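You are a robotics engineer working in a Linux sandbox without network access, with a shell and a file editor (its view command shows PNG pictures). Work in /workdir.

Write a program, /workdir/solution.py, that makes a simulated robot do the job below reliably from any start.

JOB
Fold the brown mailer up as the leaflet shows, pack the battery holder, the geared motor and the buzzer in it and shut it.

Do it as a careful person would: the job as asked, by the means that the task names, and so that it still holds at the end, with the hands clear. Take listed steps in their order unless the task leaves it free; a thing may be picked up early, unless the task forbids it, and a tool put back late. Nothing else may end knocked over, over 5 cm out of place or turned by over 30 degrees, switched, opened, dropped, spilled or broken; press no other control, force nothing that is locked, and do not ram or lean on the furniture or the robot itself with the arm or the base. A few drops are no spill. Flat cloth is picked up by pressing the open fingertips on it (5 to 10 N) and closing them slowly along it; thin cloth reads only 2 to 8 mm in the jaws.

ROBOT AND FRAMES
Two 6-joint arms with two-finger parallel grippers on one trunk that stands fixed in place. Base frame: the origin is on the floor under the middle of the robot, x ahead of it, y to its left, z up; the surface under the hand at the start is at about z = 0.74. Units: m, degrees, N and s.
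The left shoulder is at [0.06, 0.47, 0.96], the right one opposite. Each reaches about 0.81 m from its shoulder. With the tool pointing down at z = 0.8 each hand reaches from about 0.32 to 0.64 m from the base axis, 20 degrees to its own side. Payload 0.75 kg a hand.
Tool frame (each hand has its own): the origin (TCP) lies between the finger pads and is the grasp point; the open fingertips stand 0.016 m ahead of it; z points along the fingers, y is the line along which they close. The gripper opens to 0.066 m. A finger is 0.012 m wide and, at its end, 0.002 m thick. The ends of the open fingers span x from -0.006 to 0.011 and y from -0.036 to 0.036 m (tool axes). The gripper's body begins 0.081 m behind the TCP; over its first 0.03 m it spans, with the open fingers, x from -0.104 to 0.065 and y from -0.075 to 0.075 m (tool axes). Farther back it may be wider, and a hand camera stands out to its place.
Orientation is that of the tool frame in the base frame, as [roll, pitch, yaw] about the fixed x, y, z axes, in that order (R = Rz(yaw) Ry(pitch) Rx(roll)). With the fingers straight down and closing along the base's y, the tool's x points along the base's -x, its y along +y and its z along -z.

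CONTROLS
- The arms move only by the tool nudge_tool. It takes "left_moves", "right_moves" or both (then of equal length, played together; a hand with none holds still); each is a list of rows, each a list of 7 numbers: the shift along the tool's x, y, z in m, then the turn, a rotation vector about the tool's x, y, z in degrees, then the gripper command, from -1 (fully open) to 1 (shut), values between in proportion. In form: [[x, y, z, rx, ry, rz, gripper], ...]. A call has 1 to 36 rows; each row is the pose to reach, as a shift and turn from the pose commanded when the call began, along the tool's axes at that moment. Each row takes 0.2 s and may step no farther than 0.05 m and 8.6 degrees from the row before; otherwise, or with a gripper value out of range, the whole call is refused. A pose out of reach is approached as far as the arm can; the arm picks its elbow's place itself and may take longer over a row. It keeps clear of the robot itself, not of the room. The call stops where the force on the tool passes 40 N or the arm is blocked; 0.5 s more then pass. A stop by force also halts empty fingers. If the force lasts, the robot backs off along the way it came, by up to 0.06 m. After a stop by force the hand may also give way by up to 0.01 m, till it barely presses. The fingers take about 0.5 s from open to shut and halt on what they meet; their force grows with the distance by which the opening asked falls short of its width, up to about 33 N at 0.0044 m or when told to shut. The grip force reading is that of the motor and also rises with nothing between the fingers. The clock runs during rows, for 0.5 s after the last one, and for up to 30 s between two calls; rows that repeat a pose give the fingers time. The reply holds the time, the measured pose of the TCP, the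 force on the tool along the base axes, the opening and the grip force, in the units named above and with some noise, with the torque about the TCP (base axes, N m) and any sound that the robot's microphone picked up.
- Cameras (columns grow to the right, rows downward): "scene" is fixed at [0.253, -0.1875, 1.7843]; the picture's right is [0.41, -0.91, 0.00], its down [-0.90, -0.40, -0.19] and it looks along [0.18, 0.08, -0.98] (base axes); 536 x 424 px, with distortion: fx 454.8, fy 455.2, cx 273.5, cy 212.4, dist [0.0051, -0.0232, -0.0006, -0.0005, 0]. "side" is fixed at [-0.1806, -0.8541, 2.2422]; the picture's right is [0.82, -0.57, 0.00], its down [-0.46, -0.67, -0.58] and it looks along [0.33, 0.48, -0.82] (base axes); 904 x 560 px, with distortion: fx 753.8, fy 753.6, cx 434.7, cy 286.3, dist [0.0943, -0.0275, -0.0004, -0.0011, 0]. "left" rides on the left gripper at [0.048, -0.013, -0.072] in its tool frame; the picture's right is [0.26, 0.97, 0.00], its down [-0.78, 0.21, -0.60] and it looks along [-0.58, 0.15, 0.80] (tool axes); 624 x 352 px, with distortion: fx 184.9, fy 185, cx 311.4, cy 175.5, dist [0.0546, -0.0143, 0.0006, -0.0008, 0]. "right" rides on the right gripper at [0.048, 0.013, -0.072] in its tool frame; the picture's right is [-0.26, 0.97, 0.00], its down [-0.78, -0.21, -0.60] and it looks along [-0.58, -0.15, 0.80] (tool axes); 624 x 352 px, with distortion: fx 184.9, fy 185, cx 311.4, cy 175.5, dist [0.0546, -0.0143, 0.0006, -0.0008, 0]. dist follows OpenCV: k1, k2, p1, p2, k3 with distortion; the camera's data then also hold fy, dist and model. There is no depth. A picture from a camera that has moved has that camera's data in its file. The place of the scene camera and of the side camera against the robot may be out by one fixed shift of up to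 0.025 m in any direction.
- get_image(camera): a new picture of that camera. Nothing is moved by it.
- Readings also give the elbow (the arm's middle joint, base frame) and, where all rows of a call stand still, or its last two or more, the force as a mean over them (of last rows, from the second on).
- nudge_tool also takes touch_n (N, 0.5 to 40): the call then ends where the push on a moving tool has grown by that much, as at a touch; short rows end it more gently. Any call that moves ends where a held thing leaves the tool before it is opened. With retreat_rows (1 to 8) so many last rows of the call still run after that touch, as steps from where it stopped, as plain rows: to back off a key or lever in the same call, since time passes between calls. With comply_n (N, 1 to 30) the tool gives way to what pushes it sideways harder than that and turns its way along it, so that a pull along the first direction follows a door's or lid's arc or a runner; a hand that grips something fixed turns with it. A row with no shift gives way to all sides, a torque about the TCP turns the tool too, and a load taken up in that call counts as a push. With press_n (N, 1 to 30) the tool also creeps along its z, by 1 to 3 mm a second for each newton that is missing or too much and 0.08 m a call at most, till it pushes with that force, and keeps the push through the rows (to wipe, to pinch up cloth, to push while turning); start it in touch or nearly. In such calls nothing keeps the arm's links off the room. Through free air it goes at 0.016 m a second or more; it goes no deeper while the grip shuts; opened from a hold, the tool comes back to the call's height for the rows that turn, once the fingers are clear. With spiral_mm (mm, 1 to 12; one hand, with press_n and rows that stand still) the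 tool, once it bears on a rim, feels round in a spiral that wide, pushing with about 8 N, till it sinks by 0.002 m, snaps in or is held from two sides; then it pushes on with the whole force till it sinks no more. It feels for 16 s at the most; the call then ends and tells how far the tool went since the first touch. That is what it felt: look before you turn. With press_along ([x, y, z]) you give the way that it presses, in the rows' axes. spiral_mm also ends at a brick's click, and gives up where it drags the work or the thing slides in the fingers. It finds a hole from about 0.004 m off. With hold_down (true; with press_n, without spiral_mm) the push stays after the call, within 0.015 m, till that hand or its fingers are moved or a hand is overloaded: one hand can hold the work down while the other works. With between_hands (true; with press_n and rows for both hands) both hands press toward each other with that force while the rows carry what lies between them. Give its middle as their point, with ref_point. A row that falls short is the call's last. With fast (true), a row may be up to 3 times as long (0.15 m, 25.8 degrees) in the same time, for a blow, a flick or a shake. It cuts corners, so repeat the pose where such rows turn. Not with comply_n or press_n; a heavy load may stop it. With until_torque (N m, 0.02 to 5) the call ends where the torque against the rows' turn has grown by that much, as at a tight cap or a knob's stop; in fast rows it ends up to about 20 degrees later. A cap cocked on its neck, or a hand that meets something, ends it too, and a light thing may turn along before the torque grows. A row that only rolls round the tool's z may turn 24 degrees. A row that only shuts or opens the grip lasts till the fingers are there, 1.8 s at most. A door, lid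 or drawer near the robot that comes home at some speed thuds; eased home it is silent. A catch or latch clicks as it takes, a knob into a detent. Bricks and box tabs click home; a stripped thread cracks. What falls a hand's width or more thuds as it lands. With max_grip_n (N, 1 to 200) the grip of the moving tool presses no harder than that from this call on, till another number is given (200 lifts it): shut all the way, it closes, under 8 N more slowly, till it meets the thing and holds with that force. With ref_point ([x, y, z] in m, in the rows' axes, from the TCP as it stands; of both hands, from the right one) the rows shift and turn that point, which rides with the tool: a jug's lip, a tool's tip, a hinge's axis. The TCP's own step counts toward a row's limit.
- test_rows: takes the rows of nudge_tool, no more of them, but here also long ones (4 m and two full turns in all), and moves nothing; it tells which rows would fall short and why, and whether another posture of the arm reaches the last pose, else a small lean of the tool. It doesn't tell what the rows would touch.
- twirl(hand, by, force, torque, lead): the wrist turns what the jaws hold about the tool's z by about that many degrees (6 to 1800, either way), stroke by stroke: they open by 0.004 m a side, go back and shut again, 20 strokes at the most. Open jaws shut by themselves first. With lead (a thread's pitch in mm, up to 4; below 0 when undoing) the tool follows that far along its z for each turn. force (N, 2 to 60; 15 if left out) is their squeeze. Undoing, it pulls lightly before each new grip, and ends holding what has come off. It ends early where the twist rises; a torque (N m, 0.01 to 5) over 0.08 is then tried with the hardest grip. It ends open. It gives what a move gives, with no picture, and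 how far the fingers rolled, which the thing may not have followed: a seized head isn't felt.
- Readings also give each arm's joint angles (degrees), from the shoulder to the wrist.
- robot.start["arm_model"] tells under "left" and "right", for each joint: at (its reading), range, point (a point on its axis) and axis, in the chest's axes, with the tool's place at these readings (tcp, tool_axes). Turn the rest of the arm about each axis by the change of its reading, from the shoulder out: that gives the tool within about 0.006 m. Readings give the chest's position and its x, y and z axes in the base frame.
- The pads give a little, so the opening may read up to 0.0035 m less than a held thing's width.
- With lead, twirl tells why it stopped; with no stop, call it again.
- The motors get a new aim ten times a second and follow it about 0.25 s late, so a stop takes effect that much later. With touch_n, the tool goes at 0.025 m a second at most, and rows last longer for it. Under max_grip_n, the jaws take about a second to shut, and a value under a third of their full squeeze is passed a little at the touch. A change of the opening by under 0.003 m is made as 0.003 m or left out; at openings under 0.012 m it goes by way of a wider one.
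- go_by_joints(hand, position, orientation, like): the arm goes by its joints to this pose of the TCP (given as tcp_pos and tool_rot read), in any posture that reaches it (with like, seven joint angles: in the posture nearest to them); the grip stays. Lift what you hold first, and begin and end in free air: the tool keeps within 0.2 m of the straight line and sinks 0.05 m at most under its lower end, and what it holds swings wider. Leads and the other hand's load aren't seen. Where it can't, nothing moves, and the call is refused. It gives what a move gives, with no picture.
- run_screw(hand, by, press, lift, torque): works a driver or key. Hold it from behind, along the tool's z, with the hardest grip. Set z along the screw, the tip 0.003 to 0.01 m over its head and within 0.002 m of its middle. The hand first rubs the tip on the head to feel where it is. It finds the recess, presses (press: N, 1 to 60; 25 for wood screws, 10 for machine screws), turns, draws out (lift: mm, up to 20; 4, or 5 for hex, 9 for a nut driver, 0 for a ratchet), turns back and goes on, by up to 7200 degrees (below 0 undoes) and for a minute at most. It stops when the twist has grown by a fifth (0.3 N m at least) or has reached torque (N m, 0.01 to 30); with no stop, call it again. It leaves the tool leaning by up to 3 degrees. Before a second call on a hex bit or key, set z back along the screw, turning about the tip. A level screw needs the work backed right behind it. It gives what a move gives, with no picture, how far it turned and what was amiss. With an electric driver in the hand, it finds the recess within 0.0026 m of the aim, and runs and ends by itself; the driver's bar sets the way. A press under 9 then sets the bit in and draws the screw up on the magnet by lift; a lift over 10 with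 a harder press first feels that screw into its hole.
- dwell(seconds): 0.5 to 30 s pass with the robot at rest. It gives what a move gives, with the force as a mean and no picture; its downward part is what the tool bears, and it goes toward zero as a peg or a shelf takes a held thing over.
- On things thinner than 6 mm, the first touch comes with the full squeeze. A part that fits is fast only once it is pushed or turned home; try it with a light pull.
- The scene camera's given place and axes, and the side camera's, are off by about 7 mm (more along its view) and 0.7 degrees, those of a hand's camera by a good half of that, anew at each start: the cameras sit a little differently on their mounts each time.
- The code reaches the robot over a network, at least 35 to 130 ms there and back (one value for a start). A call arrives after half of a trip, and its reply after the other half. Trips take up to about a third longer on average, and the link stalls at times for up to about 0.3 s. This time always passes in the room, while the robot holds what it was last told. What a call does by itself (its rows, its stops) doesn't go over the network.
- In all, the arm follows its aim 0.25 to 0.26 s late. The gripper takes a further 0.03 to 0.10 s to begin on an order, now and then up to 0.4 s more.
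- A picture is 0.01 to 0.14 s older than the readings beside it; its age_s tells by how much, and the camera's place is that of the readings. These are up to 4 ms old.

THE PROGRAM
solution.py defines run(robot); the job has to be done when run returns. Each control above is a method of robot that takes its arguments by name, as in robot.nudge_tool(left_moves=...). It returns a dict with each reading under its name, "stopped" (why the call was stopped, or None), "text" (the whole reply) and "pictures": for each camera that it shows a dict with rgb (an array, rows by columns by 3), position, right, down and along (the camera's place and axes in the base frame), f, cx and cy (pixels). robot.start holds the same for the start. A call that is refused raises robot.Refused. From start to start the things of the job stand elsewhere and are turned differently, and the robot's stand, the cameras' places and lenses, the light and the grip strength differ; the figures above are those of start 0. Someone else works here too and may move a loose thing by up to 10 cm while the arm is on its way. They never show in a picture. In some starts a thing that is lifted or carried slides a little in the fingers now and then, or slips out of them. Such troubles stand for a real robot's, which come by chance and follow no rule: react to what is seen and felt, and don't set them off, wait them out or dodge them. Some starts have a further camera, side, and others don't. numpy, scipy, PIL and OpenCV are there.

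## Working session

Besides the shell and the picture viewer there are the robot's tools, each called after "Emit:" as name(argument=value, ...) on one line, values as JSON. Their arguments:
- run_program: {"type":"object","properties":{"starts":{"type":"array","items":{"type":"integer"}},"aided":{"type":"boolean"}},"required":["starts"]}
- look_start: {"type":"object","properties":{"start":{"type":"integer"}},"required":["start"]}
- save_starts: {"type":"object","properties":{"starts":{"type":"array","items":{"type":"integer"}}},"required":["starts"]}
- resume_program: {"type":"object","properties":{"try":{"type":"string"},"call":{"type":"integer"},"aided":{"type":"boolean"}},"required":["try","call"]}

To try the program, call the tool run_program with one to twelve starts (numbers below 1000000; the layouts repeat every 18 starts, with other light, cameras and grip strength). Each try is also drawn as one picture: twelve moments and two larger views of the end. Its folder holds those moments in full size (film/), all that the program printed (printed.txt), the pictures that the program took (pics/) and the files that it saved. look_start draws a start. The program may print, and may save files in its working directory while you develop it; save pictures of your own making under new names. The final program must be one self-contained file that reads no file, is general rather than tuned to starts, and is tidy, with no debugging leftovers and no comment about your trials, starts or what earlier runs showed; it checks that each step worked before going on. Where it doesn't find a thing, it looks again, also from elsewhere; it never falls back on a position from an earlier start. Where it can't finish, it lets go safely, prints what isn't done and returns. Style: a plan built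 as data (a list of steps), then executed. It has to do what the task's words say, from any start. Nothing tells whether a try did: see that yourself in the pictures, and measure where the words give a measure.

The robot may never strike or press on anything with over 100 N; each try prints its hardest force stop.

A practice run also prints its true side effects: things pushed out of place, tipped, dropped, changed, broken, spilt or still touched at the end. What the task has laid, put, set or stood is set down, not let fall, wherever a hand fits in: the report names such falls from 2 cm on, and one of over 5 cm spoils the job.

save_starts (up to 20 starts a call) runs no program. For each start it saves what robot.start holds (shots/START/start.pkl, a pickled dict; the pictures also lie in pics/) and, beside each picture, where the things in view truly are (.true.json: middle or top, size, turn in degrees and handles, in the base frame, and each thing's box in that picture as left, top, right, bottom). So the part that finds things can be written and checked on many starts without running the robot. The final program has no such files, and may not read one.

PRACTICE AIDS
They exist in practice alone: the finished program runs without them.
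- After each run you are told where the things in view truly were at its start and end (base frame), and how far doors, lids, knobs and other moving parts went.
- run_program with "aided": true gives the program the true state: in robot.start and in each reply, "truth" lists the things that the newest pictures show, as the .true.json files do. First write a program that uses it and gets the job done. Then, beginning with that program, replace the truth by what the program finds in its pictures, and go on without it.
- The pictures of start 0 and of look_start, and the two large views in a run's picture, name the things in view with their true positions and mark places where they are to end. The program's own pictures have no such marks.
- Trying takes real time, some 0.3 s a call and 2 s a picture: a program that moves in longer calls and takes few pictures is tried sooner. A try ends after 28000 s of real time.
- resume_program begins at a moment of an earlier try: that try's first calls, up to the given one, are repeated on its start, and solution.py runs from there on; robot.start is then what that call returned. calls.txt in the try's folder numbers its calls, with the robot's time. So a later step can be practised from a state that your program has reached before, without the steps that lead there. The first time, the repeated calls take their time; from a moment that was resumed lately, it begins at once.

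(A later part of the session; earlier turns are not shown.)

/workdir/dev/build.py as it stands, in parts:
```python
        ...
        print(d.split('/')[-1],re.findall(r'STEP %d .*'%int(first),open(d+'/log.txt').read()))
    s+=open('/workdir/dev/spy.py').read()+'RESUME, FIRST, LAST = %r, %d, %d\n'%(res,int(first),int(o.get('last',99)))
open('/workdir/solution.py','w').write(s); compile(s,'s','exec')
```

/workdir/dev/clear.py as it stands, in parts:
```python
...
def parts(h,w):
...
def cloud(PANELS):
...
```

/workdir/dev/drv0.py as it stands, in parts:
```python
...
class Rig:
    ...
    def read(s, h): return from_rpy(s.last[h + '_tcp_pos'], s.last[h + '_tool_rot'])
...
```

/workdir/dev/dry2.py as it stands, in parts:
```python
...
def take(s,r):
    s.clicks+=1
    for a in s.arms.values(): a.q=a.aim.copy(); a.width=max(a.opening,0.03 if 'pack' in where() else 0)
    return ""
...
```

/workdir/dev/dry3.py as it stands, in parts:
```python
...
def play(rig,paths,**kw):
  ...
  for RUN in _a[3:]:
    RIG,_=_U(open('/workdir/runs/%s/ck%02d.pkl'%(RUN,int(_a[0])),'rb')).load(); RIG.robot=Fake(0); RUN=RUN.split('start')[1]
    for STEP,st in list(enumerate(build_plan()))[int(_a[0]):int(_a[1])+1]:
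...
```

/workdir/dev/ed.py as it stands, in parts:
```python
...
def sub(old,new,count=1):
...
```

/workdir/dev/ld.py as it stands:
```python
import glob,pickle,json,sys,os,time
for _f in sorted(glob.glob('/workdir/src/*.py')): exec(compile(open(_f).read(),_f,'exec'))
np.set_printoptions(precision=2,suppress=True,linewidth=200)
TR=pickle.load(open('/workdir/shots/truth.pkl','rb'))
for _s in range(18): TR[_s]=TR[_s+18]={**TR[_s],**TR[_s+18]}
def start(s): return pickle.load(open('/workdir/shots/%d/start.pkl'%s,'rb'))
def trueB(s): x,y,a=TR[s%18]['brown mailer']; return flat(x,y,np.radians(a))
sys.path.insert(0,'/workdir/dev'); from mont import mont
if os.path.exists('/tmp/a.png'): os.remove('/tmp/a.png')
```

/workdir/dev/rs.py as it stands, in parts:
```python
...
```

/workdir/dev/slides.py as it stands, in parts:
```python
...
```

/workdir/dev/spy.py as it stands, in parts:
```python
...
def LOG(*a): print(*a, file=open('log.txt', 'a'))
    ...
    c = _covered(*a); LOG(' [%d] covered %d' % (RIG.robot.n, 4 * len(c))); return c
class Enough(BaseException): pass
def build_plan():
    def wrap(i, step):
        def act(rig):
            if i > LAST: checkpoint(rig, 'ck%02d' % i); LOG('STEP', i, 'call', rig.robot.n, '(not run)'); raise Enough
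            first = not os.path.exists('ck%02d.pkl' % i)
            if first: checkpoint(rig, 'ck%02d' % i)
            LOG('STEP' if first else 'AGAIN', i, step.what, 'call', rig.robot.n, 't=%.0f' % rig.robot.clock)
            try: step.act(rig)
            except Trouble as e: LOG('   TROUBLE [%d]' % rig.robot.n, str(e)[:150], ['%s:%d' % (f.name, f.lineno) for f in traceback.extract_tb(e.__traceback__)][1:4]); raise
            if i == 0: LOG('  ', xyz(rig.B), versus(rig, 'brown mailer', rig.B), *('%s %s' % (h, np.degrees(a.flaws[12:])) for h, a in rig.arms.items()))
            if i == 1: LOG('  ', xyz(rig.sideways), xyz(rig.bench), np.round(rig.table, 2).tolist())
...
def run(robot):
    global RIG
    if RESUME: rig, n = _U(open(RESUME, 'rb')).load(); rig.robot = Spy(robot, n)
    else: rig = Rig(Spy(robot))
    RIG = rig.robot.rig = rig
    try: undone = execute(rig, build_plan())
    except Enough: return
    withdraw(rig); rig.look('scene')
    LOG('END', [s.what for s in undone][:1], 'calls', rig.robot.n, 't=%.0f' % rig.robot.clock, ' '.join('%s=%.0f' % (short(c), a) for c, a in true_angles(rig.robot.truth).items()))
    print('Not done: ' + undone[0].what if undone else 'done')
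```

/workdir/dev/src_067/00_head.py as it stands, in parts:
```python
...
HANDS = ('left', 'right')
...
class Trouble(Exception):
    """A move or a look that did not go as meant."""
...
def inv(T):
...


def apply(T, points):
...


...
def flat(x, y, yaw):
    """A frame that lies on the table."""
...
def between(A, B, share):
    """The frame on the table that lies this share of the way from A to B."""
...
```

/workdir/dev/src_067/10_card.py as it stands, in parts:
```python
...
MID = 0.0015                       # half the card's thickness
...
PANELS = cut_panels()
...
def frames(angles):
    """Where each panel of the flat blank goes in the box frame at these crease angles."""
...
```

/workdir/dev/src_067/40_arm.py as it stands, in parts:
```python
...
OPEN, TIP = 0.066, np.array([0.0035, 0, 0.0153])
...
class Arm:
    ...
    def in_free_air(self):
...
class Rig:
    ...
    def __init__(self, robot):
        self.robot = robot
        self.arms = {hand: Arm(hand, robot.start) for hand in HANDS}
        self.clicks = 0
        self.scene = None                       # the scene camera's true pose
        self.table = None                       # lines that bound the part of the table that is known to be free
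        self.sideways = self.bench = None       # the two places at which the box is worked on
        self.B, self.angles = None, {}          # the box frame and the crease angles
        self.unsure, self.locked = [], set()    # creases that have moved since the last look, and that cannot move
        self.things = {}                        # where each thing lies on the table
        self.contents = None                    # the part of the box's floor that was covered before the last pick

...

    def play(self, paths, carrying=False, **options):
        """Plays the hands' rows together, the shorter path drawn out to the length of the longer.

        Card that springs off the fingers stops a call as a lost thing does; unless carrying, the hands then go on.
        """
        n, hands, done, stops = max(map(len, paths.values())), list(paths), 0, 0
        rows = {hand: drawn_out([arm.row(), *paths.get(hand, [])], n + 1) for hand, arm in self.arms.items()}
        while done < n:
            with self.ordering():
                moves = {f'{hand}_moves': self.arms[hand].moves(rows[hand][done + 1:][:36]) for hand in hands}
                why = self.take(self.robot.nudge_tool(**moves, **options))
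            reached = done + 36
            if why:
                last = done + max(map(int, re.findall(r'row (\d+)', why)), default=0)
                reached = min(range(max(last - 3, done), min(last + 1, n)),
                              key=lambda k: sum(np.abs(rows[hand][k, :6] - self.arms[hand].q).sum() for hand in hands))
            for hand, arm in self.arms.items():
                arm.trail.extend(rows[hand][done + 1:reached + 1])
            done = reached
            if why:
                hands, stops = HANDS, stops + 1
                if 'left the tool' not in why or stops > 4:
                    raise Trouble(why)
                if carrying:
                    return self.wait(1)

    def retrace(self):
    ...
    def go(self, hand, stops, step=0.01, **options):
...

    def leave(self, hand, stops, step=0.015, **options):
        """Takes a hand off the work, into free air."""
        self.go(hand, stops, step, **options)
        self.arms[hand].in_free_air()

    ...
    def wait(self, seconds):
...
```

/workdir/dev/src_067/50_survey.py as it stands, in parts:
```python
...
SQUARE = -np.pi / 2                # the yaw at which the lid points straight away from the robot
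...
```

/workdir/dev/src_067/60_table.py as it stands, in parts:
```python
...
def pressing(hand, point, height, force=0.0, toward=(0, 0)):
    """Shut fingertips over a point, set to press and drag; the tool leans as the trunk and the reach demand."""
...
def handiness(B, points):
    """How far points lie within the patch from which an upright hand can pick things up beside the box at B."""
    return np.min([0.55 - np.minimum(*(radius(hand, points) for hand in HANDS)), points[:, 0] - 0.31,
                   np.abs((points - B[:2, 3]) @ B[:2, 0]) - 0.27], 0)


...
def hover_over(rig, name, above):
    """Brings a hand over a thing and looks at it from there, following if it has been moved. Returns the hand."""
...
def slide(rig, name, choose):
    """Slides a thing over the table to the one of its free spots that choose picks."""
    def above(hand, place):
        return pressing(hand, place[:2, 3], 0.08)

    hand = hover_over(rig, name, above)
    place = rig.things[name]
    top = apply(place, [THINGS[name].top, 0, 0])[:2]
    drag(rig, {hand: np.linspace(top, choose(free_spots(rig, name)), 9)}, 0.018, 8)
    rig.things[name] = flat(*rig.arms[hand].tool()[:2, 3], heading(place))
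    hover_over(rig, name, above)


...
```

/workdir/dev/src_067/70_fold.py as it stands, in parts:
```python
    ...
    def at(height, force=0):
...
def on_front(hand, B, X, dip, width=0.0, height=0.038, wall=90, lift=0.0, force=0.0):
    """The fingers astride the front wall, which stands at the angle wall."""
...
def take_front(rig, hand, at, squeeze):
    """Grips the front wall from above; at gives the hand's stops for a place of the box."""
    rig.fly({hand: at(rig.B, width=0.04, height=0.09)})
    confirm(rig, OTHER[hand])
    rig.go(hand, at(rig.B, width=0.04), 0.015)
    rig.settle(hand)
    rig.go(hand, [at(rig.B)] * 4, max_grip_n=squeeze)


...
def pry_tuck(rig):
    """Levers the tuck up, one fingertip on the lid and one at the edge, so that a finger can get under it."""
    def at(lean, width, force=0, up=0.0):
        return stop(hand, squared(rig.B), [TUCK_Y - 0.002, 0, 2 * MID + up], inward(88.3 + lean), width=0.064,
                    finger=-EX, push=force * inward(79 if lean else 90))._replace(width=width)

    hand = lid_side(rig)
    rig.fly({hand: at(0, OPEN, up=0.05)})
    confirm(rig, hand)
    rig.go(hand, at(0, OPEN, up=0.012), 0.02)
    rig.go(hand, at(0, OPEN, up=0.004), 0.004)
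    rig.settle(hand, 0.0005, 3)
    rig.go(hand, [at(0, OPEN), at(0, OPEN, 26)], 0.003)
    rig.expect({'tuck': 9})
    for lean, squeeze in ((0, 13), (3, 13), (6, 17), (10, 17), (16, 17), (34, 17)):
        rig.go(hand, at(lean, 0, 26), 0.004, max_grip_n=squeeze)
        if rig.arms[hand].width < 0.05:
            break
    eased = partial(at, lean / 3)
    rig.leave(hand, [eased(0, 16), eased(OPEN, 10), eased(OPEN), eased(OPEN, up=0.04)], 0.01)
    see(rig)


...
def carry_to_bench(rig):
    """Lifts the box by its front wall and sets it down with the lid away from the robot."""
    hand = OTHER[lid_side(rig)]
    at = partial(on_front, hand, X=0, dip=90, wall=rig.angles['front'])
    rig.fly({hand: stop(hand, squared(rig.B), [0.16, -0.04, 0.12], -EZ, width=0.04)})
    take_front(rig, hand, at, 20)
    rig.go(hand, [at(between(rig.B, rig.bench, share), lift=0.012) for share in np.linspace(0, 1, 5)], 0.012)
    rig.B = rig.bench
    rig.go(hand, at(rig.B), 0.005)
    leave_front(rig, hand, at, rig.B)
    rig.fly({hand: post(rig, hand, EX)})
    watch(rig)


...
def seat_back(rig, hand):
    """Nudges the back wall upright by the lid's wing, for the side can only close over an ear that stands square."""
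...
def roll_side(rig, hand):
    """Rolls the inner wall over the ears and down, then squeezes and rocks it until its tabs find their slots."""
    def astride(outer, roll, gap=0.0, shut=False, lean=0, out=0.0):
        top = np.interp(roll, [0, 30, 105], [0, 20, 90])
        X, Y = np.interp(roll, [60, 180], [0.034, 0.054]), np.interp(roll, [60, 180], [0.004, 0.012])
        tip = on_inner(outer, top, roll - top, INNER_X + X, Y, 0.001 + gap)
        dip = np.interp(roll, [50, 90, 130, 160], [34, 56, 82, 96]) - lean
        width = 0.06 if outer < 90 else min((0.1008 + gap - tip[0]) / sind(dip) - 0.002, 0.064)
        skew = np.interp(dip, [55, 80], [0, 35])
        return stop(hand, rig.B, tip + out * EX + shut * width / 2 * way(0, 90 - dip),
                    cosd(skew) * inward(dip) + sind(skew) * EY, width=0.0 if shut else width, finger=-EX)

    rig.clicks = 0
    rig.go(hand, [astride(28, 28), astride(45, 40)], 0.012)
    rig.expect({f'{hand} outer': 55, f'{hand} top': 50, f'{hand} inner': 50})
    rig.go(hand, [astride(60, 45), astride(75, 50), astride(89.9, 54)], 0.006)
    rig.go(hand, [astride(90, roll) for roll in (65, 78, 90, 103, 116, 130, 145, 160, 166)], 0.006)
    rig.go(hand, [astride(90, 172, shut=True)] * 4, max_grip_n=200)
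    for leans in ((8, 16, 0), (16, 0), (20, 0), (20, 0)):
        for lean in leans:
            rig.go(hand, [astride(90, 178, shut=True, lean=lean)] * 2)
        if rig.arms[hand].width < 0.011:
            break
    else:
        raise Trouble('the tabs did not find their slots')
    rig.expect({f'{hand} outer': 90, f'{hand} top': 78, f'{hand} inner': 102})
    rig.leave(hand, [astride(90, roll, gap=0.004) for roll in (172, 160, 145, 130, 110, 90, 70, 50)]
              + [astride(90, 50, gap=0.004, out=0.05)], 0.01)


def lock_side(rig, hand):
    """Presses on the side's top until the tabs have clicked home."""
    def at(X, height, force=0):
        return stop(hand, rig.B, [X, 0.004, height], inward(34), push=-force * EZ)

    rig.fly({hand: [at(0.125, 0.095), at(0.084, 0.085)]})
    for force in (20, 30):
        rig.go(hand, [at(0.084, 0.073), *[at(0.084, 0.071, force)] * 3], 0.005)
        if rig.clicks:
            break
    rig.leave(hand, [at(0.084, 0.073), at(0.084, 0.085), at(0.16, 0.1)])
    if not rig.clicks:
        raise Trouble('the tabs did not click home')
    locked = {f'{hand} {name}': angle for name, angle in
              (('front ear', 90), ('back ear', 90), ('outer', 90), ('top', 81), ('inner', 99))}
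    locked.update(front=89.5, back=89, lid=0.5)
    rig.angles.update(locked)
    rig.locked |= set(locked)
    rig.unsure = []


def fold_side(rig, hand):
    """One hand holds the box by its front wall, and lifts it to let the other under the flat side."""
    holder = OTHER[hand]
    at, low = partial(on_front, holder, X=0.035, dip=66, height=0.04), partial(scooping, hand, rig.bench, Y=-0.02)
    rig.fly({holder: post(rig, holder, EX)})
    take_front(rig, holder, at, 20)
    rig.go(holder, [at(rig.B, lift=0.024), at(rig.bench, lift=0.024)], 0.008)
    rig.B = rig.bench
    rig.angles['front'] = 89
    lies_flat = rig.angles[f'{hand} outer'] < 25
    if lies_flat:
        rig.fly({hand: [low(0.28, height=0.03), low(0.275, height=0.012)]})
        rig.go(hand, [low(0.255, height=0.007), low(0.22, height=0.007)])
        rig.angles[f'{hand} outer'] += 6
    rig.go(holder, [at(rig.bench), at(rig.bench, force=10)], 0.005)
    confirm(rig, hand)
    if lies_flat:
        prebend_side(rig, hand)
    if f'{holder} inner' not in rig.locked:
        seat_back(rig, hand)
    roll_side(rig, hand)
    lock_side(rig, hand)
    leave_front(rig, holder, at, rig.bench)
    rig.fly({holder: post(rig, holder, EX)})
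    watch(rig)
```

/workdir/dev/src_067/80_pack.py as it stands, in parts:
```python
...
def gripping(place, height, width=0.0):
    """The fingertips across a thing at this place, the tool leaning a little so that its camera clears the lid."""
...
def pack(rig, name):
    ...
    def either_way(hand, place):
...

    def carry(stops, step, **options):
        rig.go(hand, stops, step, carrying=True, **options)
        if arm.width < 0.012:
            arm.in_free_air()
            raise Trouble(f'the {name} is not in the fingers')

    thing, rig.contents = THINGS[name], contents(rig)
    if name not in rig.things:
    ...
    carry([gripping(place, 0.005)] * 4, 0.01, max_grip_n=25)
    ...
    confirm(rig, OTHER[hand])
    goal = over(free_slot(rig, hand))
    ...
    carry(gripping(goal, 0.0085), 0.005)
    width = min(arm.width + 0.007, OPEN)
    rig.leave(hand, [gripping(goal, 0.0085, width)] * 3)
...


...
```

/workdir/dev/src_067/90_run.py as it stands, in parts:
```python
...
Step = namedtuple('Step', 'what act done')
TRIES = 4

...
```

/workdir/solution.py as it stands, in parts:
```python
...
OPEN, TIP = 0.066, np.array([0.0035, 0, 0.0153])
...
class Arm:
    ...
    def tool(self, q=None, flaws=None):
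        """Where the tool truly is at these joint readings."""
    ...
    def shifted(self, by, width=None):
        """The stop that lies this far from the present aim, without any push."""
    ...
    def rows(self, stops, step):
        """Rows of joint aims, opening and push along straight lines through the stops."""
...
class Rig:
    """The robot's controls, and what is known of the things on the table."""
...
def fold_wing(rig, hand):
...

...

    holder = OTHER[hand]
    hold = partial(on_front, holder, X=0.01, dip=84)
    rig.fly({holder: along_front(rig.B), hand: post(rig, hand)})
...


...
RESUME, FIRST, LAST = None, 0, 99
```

```bash
cd /workdir; grep -h "left the tool" runs/06[57]_*/log.txt | sed -E 's/\[[0-9]+\] //' | cut -c1-90 | sort | uniq -c; grep -h -i "thud" runs/06[57]_*/texts.txt | sort | uniq -c; cat src/30_fit.py
```

```text
      1    roll_side:1521<fold_side:1574: stopped in row 20 (right hand): the held thing left the 
      4    roll_side:1541<fold_side:1596: stopped in row 20 (right hand): the held thing left the 
# ---------------------------------------------------------------- fitting the mailer's shape to pictures

def lay_marks(step=0.005):
    """Points along the panels' edges and dark lines: panel, place, normal, and a line's crease (-1 for an edge)."""
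    marks = []

    def add(name, a, b, crease):
        n, along = int(np.linalg.norm(b - a) / step), unit(b - a)
        marks.extend((NAMES.index(name), *(a + (b - a) * (k + 0.5) / n), along[1], -along[0], crease) for k in range(n))

    for name, (parent, pin, axis, outline) in PANELS.items():
        for a, b in zip(outline, np.roll(outline, -1, 0)):
            add(name, a, b, -1)
        if parent and not name.endswith(('top', 'inner')):
            a, *_, b = outline[np.abs((outline - pin[:2]) @ [axis[1], axis[0]]) < 1e-4]
            trim = (b - a) * (0.36 if name.endswith('outer') else 0.06)
            add(name, a + trim, b - trim, NAMES.index(name))
    for x, y in product((-0.0905, 0.0905), (-0.041, 0.021)):
        add('base', np.array([x, y]), np.array([x, y + 0.0201]), 0)
    marks = np.array(marks)
    marks = marks[(np.abs(marks[:, 1]) < SIDE_END - 0.001) | (np.abs(marks[:, 2]) < 0.018)]
    return marks[:, 0].astype(int), marks[:, 1:3], np.c_[marks[:, 3:5], np.zeros(len(marks))], marks[:, 5].astype(int)


MARKS = lay_marks()
Sighting = namedtuple('Sighting', 'panel point normal uv sigma reach expected')
Fit = namedtuple('Fit', 'B angles cameras good expected information')


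def placed(B, angles):
    return np.array([B @ T for T in frames(angles).values()])


def moved(F, panel, points):
    return np.einsum('nij,nj->ni', F[panel, :3, :3], points) + F[panel, :3, 3]


def cast(F, eye, rays):
    """The nearest panel along each ray, and how many ray lengths away it is."""
    origin, way = np.einsum('pi,pij->pj', eye - F[:, :3, 3], F[:, :3, :3])[:, None], rays @ F[:, :3, :3]
    depth = (MID - origin[..., 2]) / (way[..., 2] + 1e-12)
    hit = (panel_at(origin[..., :2] + depth[..., None] * way[..., :2]) == np.arange(len(F))[:, None]) & (depth > 0)
    depth = np.where(hit, depth, np.inf)
    return np.where(hit.any(0), depth.argmin(0), -1), depth.min(0)


def peak(score, offsets):
    """Where each row of scores peaks, and how high; of like peaks the one nearer the middle wins."""
    score = np.nan_to_num(score, nan=-1)
    before, top, after = score[:, :-2], score[:, 1:-1], score[:, 2:]
    height = np.where((before > 0) & (after > 0) & (top >= before) & (top >= after), top, 0)
    place = offsets[1:-1] + np.diff(offsets)[0] / 2 * (before - after) / np.minimum(before - 2 * top + after, -1e-6)
    best = np.arange(len(top)), np.argmax(height * (1 - 0.3 * np.abs(offsets[1:-1]) / offsets[-1]), 1)
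    return place[best], height[best]


def sight_marks(view, T, F, angles, reach):
    """Seeks the visible marks within reach millimetres of where a camera at T should show them."""
    panel, point, normal, crease = MARKS
    eye = T[:3, 3]
    to_eye = np.einsum('nji,nj->ni', F[panel, :3, :3], eye - F[panel, :3, 3]) - np.c_[point, np.full(len(point), MID)]
    cut_shows = ((to_eye * normal).sum(1) > 0) & (crease < 0)
    point = np.c_[point, np.where((to_eye[:, 2] > 0) != cut_shows, 2 * MID, 0)]
    X = apply(inv(T), moved(F, panel, point))
    uv = view.pixel(X)
    unfolded = np.array([abs(angles.get(name, 0)) < 12 for name in NAMES])[crease] & (to_eye[:, 2] > 0)
    shown = (((crease < 0) | unfolded) & (np.hypot(X[:, 0], X[:, 1]) < 2 * X[:, 2]) & (X[:, 2] > 0.02)
             & view.holds(uv) & (np.abs(to_eye[:, 2]) > 0.1 * np.linalg.norm(to_eye, axis=1)))
    if not shown.any():
        return None
    panel, point, normal, crease, X, uv = (a[shown] for a in (panel, point, normal, crease, X, uv))
    along, across = (view.project(moved(F, panel, point + 0.001 * d), T) - uv for d in (np.cross(EZ, normal), normal))
    along /= np.linalg.norm(along, axis=1)[:, None] + 1e-9
    per_mm = along[:, 1] * across[:, 0] - along[:, 0] * across[:, 1]
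    out = along[:, ::-1] * [1, -1] * np.sign(per_mm)[:, None]
    scale = view.focal[0] * 0.001 / np.linalg.norm(X, axis=1)
    aside = (2.5 + 2.5 * scale)[:, None] * out
    (inner, _), (outer, depth) = (cast(F, eye, view.rays(uv + k * aside) @ T[:3, :3].T) for k in (-1, 1))
    bent = np.abs((F[panel, :3, 2] * F[outer, :3, 2]).sum(1)) < 0.9
    is_line = (crease >= 0) & (outer >= 0) & ~bent
    is_rim = (crease < 0) & (outer < 0)
    is_step = (crease < 0) & (outer >= 0) & bent & (depth > X[:, 2] + 0.012)

    reach = max(round(reach * np.median(scale)), 2)
    offsets = np.arange(-reach, reach + 0.01, 0.5)
    N, L = out[:, None], 2 * along[:, None]
    G, W = uv[:, None] + offsets[:, None] * N, np.clip(4 * np.abs(per_mm), 2.5, 12)[:, None, None] * N

    def light(at):
        return sum(sample(view.light, at + k * L) for k in (-1, 0, 1)) / 3 + 0.005

    def least(picture, middle, away):
        return np.minimum(sample(picture, middle - away), sample(picture, middle + away))

    a, b = light(G - W), light(G + W)
    on_card = least(view.brown, G, W) > 0.5
    rim = (sample(view.warmth, G - 1.5 * N) - sample(view.warmth, G + 1.5 * N)) / 0.05
    line = (1 - (light(G - 0.2 * W) + light(G) + light(G + 0.2 * W)) / (1.5 * (a + b))) / 0.035
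    step = np.abs(np.log(light(G - 1.5 * N) / light(G + 1.5 * N))) / 0.08
    score = np.select([is_rim[:, None] & (least(view.clear, G, 3.5 * N) > 0.5),
                       (is_line & (np.abs(per_mm) > 0.35))[:, None] & on_card & (np.abs(a - b) < 0.2 * a),
                       is_step[:, None] & on_card], [rim, line, step], -1)
    offset, height = peak(score, offsets)
    expected = (inner == panel) & (is_line | is_rim | is_step) & (least(view.clear, uv[None], aside)[0] > 0.5)
    ok = expected & (height > 1)
    sigma = np.hypot(0.5, np.where(is_step, 1.2, 0.3) * scale)
    return Sighting(panel[ok], point[ok], out[ok], (uv + offset[:, None] * out)[ok], sigma[ok], reach,
                    np.bincount(panel[ok | expected & ~is_line], minlength=len(NAMES)))


def misses(view, T, seen, points):
    return ((view.project(points, T) - seen.uv) * seen.normal).sum(1)


def fit_card(views, B, angles, loose, place=(0.01, 0.04), shake=(0.0007, 0.005), reaches=(14, 9, 6, 4, 3)):
    """Fits the box's place, its crease angles and the cameras' poses to the views.

    loose gives the spread of uncertain creases; place and shake give the spread in shift and turn of the box and
    of the cameras.
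    """
    n = 3 + len(CREASES)
    first = np.array([angles.get(name, 0.0) for name in CREASES])
    spread = np.radians([loose.get(name, 3.0 if abs(angle) > 3 else 0.3) for name, angle in zip(CREASES, first)])
    prior = 1 / np.r_[place[0], place, spread, np.tile(np.repeat(shake, 3), len(views))] ** 2
    x = np.zeros(len(prior))

    def state():
        box, folds = B @ pose(rz(x[2]), [x[0], x[1], 0]), dict(zip(CREASES, first + np.degrees(x[3:n])))
        cameras = [B @ exp6(d) @ inv(B) @ view.T for view, d in zip(views, x[n:].reshape(-1, 6))]
        return box, folds, cameras, placed(box, folds)

    for reach, repeat in product(reaches, range(3)):
        box, folds, cameras, F = state()
        if repeat == 0:
            sightings = [sight_marks(view, T, F, folds, reach) for view, T in zip(views, cameras)]
        axes = np.array([T[:3, :3] @ PANELS[name].axis for name, T in zip(CREASES, F[1:])])
        pins = np.array([apply(T, PANELS[name].pin) for name, T in zip(CREASES, F[1:])])
        information, slope = np.zeros((len(x), len(x))), np.zeros(len(x))
        good, expected = np.zeros((2, len(NAMES)), int)
        for k, (view, T, seen) in enumerate(zip(views, cameras, sightings)):
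            if seen is None:
                continue
            P = moved(F, seen.panel, seen.point)
            miss = misses(view, T, seen, P)
            pull = np.stack([(misses(view, T, seen, P + e) - miss) / 1e-5 for e in 1e-5 * np.eye(3)], 1)
            whole = np.c_[pull @ B[:3, :3], np.cross(P - B[:3, 3], pull) @ B[:3, :3]]
            J = np.zeros((len(P), len(x)))
            J[:, :3] = whole[:, [0, 1, 5]]
            J[:, 3:n] = (np.cross(P[:, None] - pins, pull[:, None]) * axes).sum(2) * CARRIES[seen.panel]
            J[:, n + 6 * k:n + 6 * k + 6] = -whole
            weight = 1 / (3 * (np.maximum(seen.sigma, seen.reach / 5) ** 2 + miss ** 2))
            information += J.T @ (J * weight[:, None])
            slope += J.T @ (weight * miss)
            good += np.bincount(seen.panel[np.abs(miss) < 2.2 * seen.sigma], minlength=len(NAMES))
            expected += seen.expected
        x -= np.linalg.solve(information + np.diag(prior), slope + prior * x)
        x[3:n] = np.clip(x[3:n], -3 * spread, 3 * spread)
    return Fit(*state()[:3], good, expected, information)


def agreement(views, B, angles):
    """How many more of the marks the views show than they lack, if the box stood so."""
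    F = placed(B, angles)
    sightings = filter(None, (sight_marks(view, view.T, F, angles, 5) for view in views))
    return sum(len(seen.panel) - 0.4 * seen.expected.sum() for seen in sightings)


def find_box(view, B, angles):
    """The rough place, within a hand's length of B, where the box's outline covers the brown in a view from above."""
    grid = Grid(B[:2, 3] - 0.48, B[:2, 3] + 0.48, 0.005)
    card = np.nan_to_num(grid.seen(view, view.brown - view.bare))
    near = np.linalg.norm(grid.points - B[:2, 3], axis=-1) < 0.15
    eye, n = view.T[:3, 3] - B[:3, 3], int(0.33 / grid.cell)
    found = []
    for yaw in heading(B) + np.radians(np.arange(-45, 46, 2.5)):
        shape = np.zeros((2 * n + 1,) * 2, np.float32)
        for T, panel in zip(placed(pose(rz(yaw)), angles), PANELS.values()):
            P = apply(T, np.c_[panel.outline, np.full(len(panel.outline), MID)])
            shadow = eye[:2] + (P[:, :2] - eye[:2]) * eye[2] / (eye[2] - P[:, 2:])
            cv2.fillPoly(shape, [np.round(8 * (shadow / grid.cell + n)).astype(np.int32)], 1, shift=3)
        found.append((*grid.best(correlate(card, shape) * near), yaw))
    return flat(*max(found)[1:])
```

```bash
cd /workdir; grep -hE "nudge (take_front|carry_to_bench|fold_side|fold_wing)" runs/067_*/moves.txt | sed -E 's/.*nudge ([a-z_]+:[0-9]+)(<[a-z_]+)?.* w(.*)/\1\2 \3/' | awk '$2<10{k=$1; if(!(k in a)||$2<a[k])a[k]=$2; if($2>b[k])b[k]=$2} END{for(k in a)print k,a[k],b[k]}'
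cat > /tmp/e.py <<'EOF'
exec(open('/workdir/dev/ed.py').read())
sub("""    def play(self, paths, carrying=False, **options):""","""    def play(self, paths, check_grip=None, **options):""")
sub("""        Card that springs off the fingers stops a call as a lost thing does; unless carrying, the hands then go on.
""","""        Card that springs off the fingers stops a call as a lost thing does; the hands go on unless check_grip objects.
""")
sub("""                if carrying:
                    return self.wait(1)
""","""                if check_grip:
                    self.wait(1)
                    check_grip()
""")
sub("""    def leave(self, hand, stops, step=0.015, **options):
""","""    def carry(self, hand, stops, step=0.01, thickness=2 * MID, **options):
        \"\"\"Moves a hand whose fingers are shut on something, and checks that it stays between them.\"\"\"
        def check_grip():
            if self.arms[hand].width < 0.25 * thickness:
                self.arms[hand].in_free_air()
                raise Trouble(f'the {hand} hand is empty')

        self.go(hand, stops, step, check_grip=check_grip, **options)
        check_grip()

    def leave(self, hand, stops, step=0.015, **options):
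""")
sub("""    def carry(stops, step, **options):
        rig.go(hand, stops, step, carrying=True, **options)
        if arm.width < 0.012:
            arm.in_free_air()
            raise Trouble(f'the {name} is not in the fingers')

""","")
sub("""    def above(hand, place):
        if handiness(rig.B, place[None, :2, 3])[0] < -0.01:
            raise Trouble(f'the {name} lies awkwardly')
        return gripping(either_way(hand, place), 0.075)
""","""    def above(height, hand, place):
        if handiness(rig.B, place[None, :2, 3])[0] < -0.01:
            raise Trouble(f'the {name} lies awkwardly')
        return gripping(either_way(hand, place), height)
""")
sub("""    hand = hover_over(rig, name, above)
    arm, place = rig.arms[hand], either_way(hand, rig.things.pop(name))
""","""    for height in (0.075, 0.035):
        hand = hover_over(rig, name, partial(above, height))
    place, carry = either_way(hand, rig.things.pop(name)), partial(rig.carry, hand, thickness=thing.width)
""")
sub("min(arm.width + 0.007, OPEN)","min(rig.arms[hand].width + 0.007, OPEN)")
sub("    rig.go(hand, [at(rig.B)] * 4, max_grip_n=squeeze)","    rig.carry(hand, [at(rig.B)] * 4, max_grip_n=squeeze)")
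sub("    rig.go(hand, [at(between(rig.B, rig.bench, share), lift=0.012)","    rig.carry(hand, [at(between(rig.B, rig.bench, share), lift=0.012)")
sub("    rig.go(holder, [at(rig.B, lift=0.024), at(rig.bench, lift=0.024)], 0.008)","    rig.carry(holder, [at(rig.B, lift=0.024), at(rig.bench, lift=0.024)], 0.008)")
sub("@ B[:2, 0]) - 0.27], 0)","@ B[:2, 0]) - 0.29], 0)")
sub("9)}, 0.018, 8)","9)}, 0.018, 12)")
sub("(16, 17), (34, 17))","(16, 19), (34, 21))")
sub("TRIES = 4","TRIES = 6")
sub("X=0.035, dip=66, height=0.04)","X=0.04, dip=62, height=0.041)")
sub("""    rig.clicks = 0
    rig.go(hand, [astride(28, 28)""","""    rig.go(hand, [astride(28, 28)""")
sub("""    rig.unsure = []


def fold_side""","""    rig.unsure, rig.clicks = [], 0


def fold_side""")
sub("""        self.clicks = 0
""","""        self.clicks = 0                         # those heard from the side that is being folded
""")
sub("""    if f'{holder} inner' not in rig.locked:
        seat_back(rig, hand)
    roll_side(rig, hand)
""","""    if not rig.clicks:
        if f'{holder} inner' not in rig.locked:
            seat_back(rig, hand)
        roll_side(rig, hand)
""")
EOF
python3 /tmp/e.py; python3 dev/dry3.py 11 12 25 $(ls runs | grep 067_) 2>&1 | cut -c1-220; python3 dev/dry2.py -q 0 4 9 15 2>&1 | cut -c1-200
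```

```text
take_front:1323<fold_side 1.9 2.3
take_front:1323<carry_to_bench 1.9 2.3
fold_wing:1702 1.8 2.1
carry_to_bench:1429 1.9 2.3
fold_side:1590 1.9 2.3
take_front:1323<fold_wing 1.8 2.1
fold_side:1582 1.9 2.3
carry_to_bench:1431 1.9 2.3
36 11 the left hand is empty
36 12 the right hand is empty
38 11 the left hand is empty
38 12 the right hand is empty
40 11 the left hand is empty
40 12 the right hand is empty
42 11 the left hand is empty
42 12 the right hand is empty
43 11 the left hand is empty
43 12 the right hand is empty
44 11 the left hand is empty
44 12 the right hand is empty
45 11 the left hand is empty
45 12 the right hand is empty
47 11 the left hand is empty
47 12 the right hand is empty
49 11 the left hand is empty
49 12 the right hand is empty
51 11 the left hand is empty
51 12 the right hand is empty
52 11 the left hand is empty
52 12 the right hand is empty
53 11 the left hand is empty
53 12 the right hand is empty
12 take_front:46<fold_side:307 ('hump/hump', 8) 36:27 38:32 40:29 42:25 43:34 44:31 45:36 47:31 49:29 51:21 52:37 53:23
12 take_front:48<fold_side:307 ('hump/hump', 4) 36:-2 38:-6 40:-6 42:-9 43:-6 44:-7 45:-3 47:-11 49:-11 51:-5 52:-1 53:10
12 take_front:50<fold_side:307 ('hump/hump', 3) 36:-2 38:-6 40:-6 42:-9 43:-6 44:-7 45:-3 47:-11 49:-11 51:-5 52:-1 53:10
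start 0
     q3=35
   slid geared motor [ 0.43 -0.39] [ 0.39 -0.47]
   slid battery holder [0.36 0.28] [0.4  0.35]
turn the box back: the left hand is empty
turn the box back: the left hand is empty
turn the box back: the left hand is empty
turn the box back: the left hand is empty
turn the box back: the left hand is empty
turn the box back: the left hand is empty
  => (0.350 0.050 -180) (0.370 -0.000 -90) ['turn the box back'] 174 63 399
start 4
   slid buzzer [ 0.48 -0.16] [ 0.64 -0.21]
turn the box back: the right hand is empty
turn the box back: the right hand is empty
turn the box back: the right hand is empty
turn the box back: the right hand is empty
turn the box back: the right hand is empty
turn the box back: the right hand is empty
  => (0.405 -0.020 0) (0.395 0.020 -81) ['turn the box back'] 163 59 381
start 9
turn the box back: the right hand is empty
turn the box back: the right hand is empty
turn the box back: the right hand is empty
turn the box back: the right hand is empty
turn the box back: the right hand is empty
turn the box back: the right hand is empty
  => (0.350 -0.050 0) (0.370 -0.000 -90) ['turn the box back'] 157 59 362
start 15
   slid geared motor [ 0.6  -0.05] [ 0.48 -0.32]
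turn the box back: the right hand is empty
turn the box back: the right hand is empty
turn the box back: the right hand is empty
turn the box back: the right hand is empty
turn the box back: the right hand is empty
turn the box back: the right hand is empty
  => (0.350 -0.050 0) (0.370 -0.000 -90) ['turn the box back'] 164 59 384
```

```bash
cd /workdir; sed -i "s/0.03 if 'pack' in where() else 0)/0.03 if 'pack' in where() else 0.002)/" dev/dry2.py; (python3 dev/dry3.py 11 12 25 $(ls runs | grep 067_) 2>&1 | cut -c1-220) & (python3 dev/dry2.py -q 0 4 9 15 2>&1 | cut -c1-200 > /tmp/o2); wait; cat /tmp/o2; cat > /tmp/c.py <<'EOF'
exec(open('/workdir/dev/ld.py').read()); from clear import parts,sdf,cloud
CL=cloud(PANELS)
A={'front':90,'back':89,'right outer':90,'right top':81,'right inner':99,'right front ear':90,'right back ear':90}
for X,dip,h in ((0.035,66,0.04),(0.04,62,0.041)):
  for w in (0.002,0.04):
    T=on_front('right',np.eye(4),X,dip,w,h).T; F=frames(A); o=[]
    for name,C in CL.items():
        Q=apply(inv(T)@F[name],C)
        d,pn=min((sdf(E,Q).min()-0.0015,pn) for pn,(E,pts) in parts('right',w).items())
        if d<0.02 and name!='front': o.append('%s/%s %.1f'%(name,pn,d*1e3))
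    print(X,dip,w,o)
EOF
python3 /tmp/c.py
```

```text
start 0
     q3=35
   slid geared motor [ 0.43 -0.39] [ 0.39 -0.47]
   slid battery holder [0.36 0.28] [0.4  0.35]
  => (0.350 0.050 -180) (0.370 -0.000 -90) [] 254 101 927
start 4
   slid buzzer [ 0.48 -0.16] [ 0.64 -0.21]
   slid battery holder [0.3  0.46] [0.34 0.46]
   slid buzzer [ 0.64 -0.21] [ 0.55 -0.29]
  => (0.405 -0.020 0) (0.395 0.020 -81) [] 255 97 929
start 9
   slid battery holder [0.25 0.39] [0.34 0.39]
   slid buzzer [ 0.26 -0.41] [ 0.34 -0.42]
  => (0.350 -0.050 0) (0.370 -0.000 -90) [] 249 97 914
start 15
   slid geared motor [ 0.6  -0.05] [ 0.48 -0.32]
   slid battery holder [0.25 0.41] [0.34 0.41]
   slid buzzer [ 0.61 -0.19] [ 0.56 -0.32]
  => (0.350 -0.050 0) (0.370 -0.000 -90) [] 256 97 938
0.035 66 0.002 ['right top/root+ 17.4', 'right inner/root+ 17.4']
0.035 66 0.04 ['right top/root- 17.4', 'right inner/root- 17.4']
0.04 62 0.002 ['right outer/root+ 15.9', 'right top/root+ 10.8', 'right inner/root+ 10.8', 'right front ear/root+ 15.8']
0.04 62 0.04 ['right outer/root- 15.9', 'right top/root- 10.8', 'right inner/root- 10.8', 'right front ear/root- 15.9']
```

```bash
cd /workdir; python3 dev/dry3.py 11 12 40 $(ls runs | grep 067_) 2>&1 | cut -c1-220
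```

```text
12 prebend_side:233<fold_side:319 ('tip-/hump', 23) 36:58 38:43 40:47 42:44 43:41 44:42 45:44 47:34 49:38 51:50 52:47 53:47
12 prebend_side:234<fold_side:319 ('fin-/hump', 6) 36:49 38:36 40:33 42:35 43:35 44:38 45:37 47:28 49:34 51:36 52:42 53:42
12 prebend_side:237<fold_side:319 ('root-/hump', 1) 36:54 38:48 40:44 42:44 43:45 44:47 45:48 47:39 49:45 51:47 52:54 53:54
```

```bash
cd /workdir; sed -i "s/    s.clicks+=1/    s.clicks+='lock_side' in where()/" dev/dry2.py; sed -i "s/RIG.robot=Fake(0);/RIG.robot=Fake(0); RIG.clicks=0;/" dev/dry3.py; (python3 dev/dry2.py -q $(seq 0 17) 2>&1 | cut -c1-200 | grep -v slid > /tmp/o2) & python3 dev/dry3.py 11 12 25 $(ls runs | grep 067_) 2>&1 | cut -c1-220; wait; cat /tmp/o2 | tr '\n' ' ' | sed 's/start/\nstart/g'
```

```text
11 roll_side:267<fold_side:323 ('hump/rail', 14) 36:19 38:23 40:20 42:9 43:21 44:18 45:17 47:10 49:7 51:28 52:29 53:21
11 roll_side:268<fold_side:323 ('hump/block', 1) 36:38 38:40 40:42 42:25 43:38 44:36 45:41 47:24 49:28 51:39 52:45 53:37
11 roll_side:271<fold_side:323 ('hump/rail', 1) 36:28 38:39 40:33 42:25 43:37 44:36 45:31 47:24 49:19 51:39 52:45 53:37
11 roll_side:277<fold_side:323 ('hump/rail', 7) 36:16 38:20 40:15 42:6 43:18 44:14 45:14 47:6 49:4 51:24 52:26 53:19
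12 roll_side:267<fold_side:323 ('rail/hump', 13) 36:26 38:13 40:15 42:13 43:12 44:12 45:18 47:7 49:11 51:10 52:20 53:14
12 roll_side:268<fold_side:323 ('block/hump', 1) 36:34 38:27 40:29 42:21 43:27 44:22 45:29 47:15 49:22 51:28 52:28 53:19
12 roll_side:271<fold_side:323 ('block/hump', 3) 36:34 38:27 40:29 42:21 43:27 44:23 45:29 47:15 49:22 51:28 52:28 53:19
12 roll_side:277<fold_side:323 ('rail/hump', 7) 36:24 38:10 40:13 42:9 43:9 44:9 45:14 47:4 49:7 51:7 52:17 53:13

start 0      q3=35   => (0.350 0.050 -180) (0.370 -0.000 -90) [] 273 101 979 
start 1   => (0.350 0.050 -180) (0.370 -0.000 -90) [] 268 97 969 
start 2   => (0.350 -0.050 0) (0.370 -0.000 -90) [] 274 101 976 
start 3   => (0.350 0.050 -180) (0.370 -0.000 -90) [] 262 97 956 
start 4   => (0.405 -0.020 0) (0.395 0.020 -81) [] 274 97 980 
start 5   => (0.350 -0.050 0) (0.370 -0.000 -90) [] 274 97 987 
start 6   => (0.350 0.050 -180) (0.370 -0.000 -90) [] 267 101 966 
start 7   => (0.350 -0.050 0) (0.370 -0.000 -90) [] 268 97 968 
start 8   => (0.345 -0.050 0) (0.370 -0.000 -90) [] 273 101 977 
start 9   => (0.350 -0.050 0) (0.370 -0.000 -90) [] 268 97 965 
start 10   => (0.340 0.050 -180) (0.370 -0.000 -90) [] 273 101 978 
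start 11   => (0.350 0.050 -180) (0.370 -0.000 -90) [] 268 97 965 
start 12   => (0.350 -0.050 0) (0.370 -0.000 -90) [] 279 101 988 
start 13   => (0.350 0.050 -180) (0.370 -0.000 -90) [] 268 101 965 
start 14   => (0.350 0.050 -180) (0.370 -0.000 -90) [] 267 101 962 
start 15   => (0.350 -0.050 0) (0.370 -0.000 -90) [] 275 97 990 
start 16   => (0.350 0.050 -180) (0.370 -0.000 -90) [] 268 97 969 
start 17   => (0.350 -0.050 0) (0.370 -0.000 -90) [] 262 97 958 
```

```bash
cd /workdir; sed -i 's/X=0.04, dip=62, height=0.041)/X=0.04, dip=58, height=0.042)/' src/70_fold.py; sed -i 's/((0.035,66,0.04),(0.04,62,0.041))/((0.04,58,0.042),)/' /tmp/c.py; python3 /tmp/c.py; (python3 dev/dry2.py -q 0 4 15 2>&1 | cut -c1-200 | grep -v slid > /tmp/o2) & python3 dev/dry3.py 11 12 22 $(ls runs | grep 067_) 2>&1 | cut -c1-220; wait; cat /tmp/o2
```

```text
0.04 58 0.002 ['right outer/root+ 12.5', 'right top/root- 7.6', 'right inner/root- 7.6', 'right front ear/root+ 12.5']
0.04 58 0.04 ['right outer/root- 12.5', 'right top/root- 7.6', 'right inner/root- 7.6', 'right front ear/root- 12.7']
11 roll_side:267<fold_side:323 ('hump/rail', 15) 36:25 38:28 40:26 42:15 43:26 44:24 45:22 47:15 49:13 51:33 52:37 53:26
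11 roll_side:277<fold_side:323 ('hump/rail', 6) 36:21 38:26 40:23 42:14 43:24 44:22 45:21 47:11 49:9 51:31 52:33 53:24
12 roll_side:267<fold_side:323 ('rail/hump', 13) 36:33 38:20 40:23 42:17 43:19 44:19 45:26 47:13 49:16 51:18 52:28 53:20
12 roll_side:271<fold_side:323 ('block/hump', 3) 36:40 38:32 40:34 42:27 43:32 44:28 45:36 47:22 49:28 51:34 52:35 53:24
12 roll_side:277<fold_side:323 ('rail/hump', 7) 36:30 38:17 40:19 42:15 43:17 44:17 45:22 47:10 49:12 51:14 52:25 53:21
start 0
     q3=35
  => (0.350 0.050 -180) (0.370 -0.000 -90) [] 273 101 978
start 4
  => (0.405 -0.020 0) (0.395 0.020 -81) [] 274 97 980
start 15
  => (0.350 -0.050 0) (0.370 -0.000 -90) [] 275 97 989
```

```bash
cd /workdir; cat > /tmp/e.py <<'EOF'
exec(open('/workdir/dev/ed.py').read())
sub("X=0.04, dip=58, height=0.042)","X=0.04, dip=59, height=0.042)")
sub("hold = partial(on_front, holder, X=0.01, dip=84)","hold = partial(on_front, holder, X=0.012, dip=80)")
sub("np.arange(-45, 46, 2.5)","np.arange(-100, 101, 2.5)")
EOF
python3 /tmp/e.py; (python3 dev/dry2.py 0 4 2>&1 | cut -c1-200 | grep -E "wing|start|=>" > /tmp/o2) & python3 dev/dry3.py 16 17 22 $(ls runs | grep 067_) 2>&1 | cut -c1-220; wait; cat /tmp/o2
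python3 - <<'EOF'
s=open('/workdir/dev/spy.py').read()
s=s.replace("class Enough(BaseException)","""_carry = Rig.carry; DROPS = {}; COUNT = {}
def _dropping(rig, hand, stops, step=0.01, **kw):
    k = COUNT[NOW] = COUNT.get(NOW, -1) + 1
    if (NOW, k) in DROPS:
        arm = rig.arms[hand]; rows = arm.rows(stops, step); rows = rows[:1 + int(DROPS[NOW, k] * len(rows))]; wide = rows[-1].copy(); wide[6] = min(arm.width + 0.012, OPEN)
        rig.play({hand: np.r_[rows, [wide] * 3, [rows[-1]] * 5]}); stops = arm.shifted(np.zeros(3))
        LOG('   DROPPED [%d] at' % rig.robot.n, apply(inv(rig.B) @ arm.tool(), TIP) * 1e3)
    return _carry(rig, hand, stops, step, **kw)
Rig.carry = _dropping
class Enough(BaseException)""")
s=s.replace("            if i > LAST:","            global NOW; NOW = i\n            if i > LAST:")
s=s.replace("    RIG = rig.robot.rig = rig\n","""    RIG = rig.robot.rig = rig
    if DROP:
        r = np.random.default_rng(int(1e4 * abs(sum(robot.start['left_joint angles']))) + DROP)
        for i in (13, 14, 15):
            if r.random() < 0.6: DROPS[i, 2] = r.random()
        if r.random() < 0.4: DROPS[7, 1] = r.random()
        if r.random() < 0.3: DROPS[11 + r.integers(2), 1] = r.random()
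""")
open('/workdir/dev/spy.py','w').write(s)
s=open('/workdir/dev/build.py').read()
s=s.replace("open('/workdir/solution.py','w')","if sys.argv[1:]: s+='DROP = %d\\n'%int(o.get('drop',0))\nopen('/workdir/solution.py','w')")
open('/workdir/dev/build.py','w').write(s)
EOF
python3 dev/build.py
```

```text
Traceback (most recent call last):
  File "/workdir/dev/dry3.py", line 26, in <module>
    RIG,_=_U(open('/workdir/runs/%s/ck%02d.pkl'%(RUN,int(_a[0])),'rb')).load(); RIG.robot=Fake(0); RIG.clicks=0; RUN=RUN.split('start')[1]
             ~~~~^^^^^^^^^^^^^^^^^^^^^^^^^^^^^^^^^^^^^^^^^^^^^^^^^^^^^
FileNotFoundError: [Errno 2] No such file or directory: '/workdir/runs/067_start47/ck16.pkl'
start 0
   fold_back:177 r.fin+:right wing 1@1.0
  => (0.350 0.050 -180) (0.370 -0.000 -90) [] 273 101 978
start 4
   fold_back:177 l.fin-:left wing 1@1.0
  => (0.405 -0.020 0) (0.395 0.020 -81) [] 274 97 980
```

```bash
cd /workdir; python3 dev/dry3.py 16 17 22 $(ls runs | grep 067_ | grep -v 47) 2>&1 | cut -c1-220; cat > /tmp/c.py <<'EOF'
exec(open('/workdir/dev/ld.py').read()); from clear import parts,sdf,cloud
CL=cloud(PANELS)
A={'front':90,'back':89,'tuck':12}
for s in HANDS: A.update({s+' outer':90,s+' top':81,s+' inner':99,s+' front ear':90,s+' back ear':90})
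F=frames(A); B=flat(0.37,0,SQUARE)
def gap(st):
    return min((sdf(E,apply(inv(st.T)@B@F[name],C)).min()-0.0015,name,pn) for name,C in CL.items() for pn,(E,pts) in parts('right',st.width).items())
for Y in (-0.06,-0.03,0,0.03,0.06,0.1):
    print(Y,end=': ')
    for X in (0.115,0.13,0.15,0.17,0.2):
        p=apply(B,[X,Y,0])[:2]
        g=min(gap(pressing('right',p,0.08)._replace(width=OPEN)),gap(pressing('right',p,0.05)),gap(pressing('right',p,0.018)))
        print('%.0f %s/%s'%(g[0]*1e3,g[1].split()[-1],g[2]),end=' | ')
    print()
EOF
python3 /tmp/c.py
```

```text
16 sweep_flap:196<fold_wing:100 ('hump/tip-', 17) 36:16 38:35 40:34 42:22 43:35 44:33 45:35 49:24 51:32 52:43 53:46
16 sweep_flap:198<fold_wing:100 ('hump/fin+', 2) 36:16 38:39 40:43 42:28 43:41 44:35 45:41 49:26 51:36 52:42 53:42
17 sweep_flap:196<fold_wing:100 ('fin-/hump', 24) 36:45 38:23 40:37 42:30 43:19 44:25 45:34 49:27 51:29 52:18 53:7
17 sweep_flap:198<fold_wing:100 ('fin-/hump', 1) 36:51 38:20 40:35 42:38 43:17 44:22 45:33 49:34 51:26 52:18 53:4
-0.06: -8 wing/hump | -3 wing/hump | 12 wing/hump | 28 wing/hump | 50 wing/hump | 
-0.03: -11 wing/hump | 1 wing/hump | 16 wing/hump | 32 wing/hump | 48 wing/fin+ | 
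0: -9 wing/hump | 3 wing/hump | 18 wing/block | 26 wing/block | 31 wing/root+ | 
0.03: -11 wing/block | -6 wing/block | 1 wing/root+ | 2 wing/root+ | 12 wing/rail | 
0.06: -18 wing/block | -13 wing/rail | -13 wing/rail | -12 wing/root+ | 12 wing/rail | 
0.1: -0 wing/cam | -0 wing/cam | 6 wing/cam | 15 wing/root+ | 16 wing/root+ | 
```

```bash
cd /workdir; python3 dev/build.py spy drop=1
```

```text
(no output)
```

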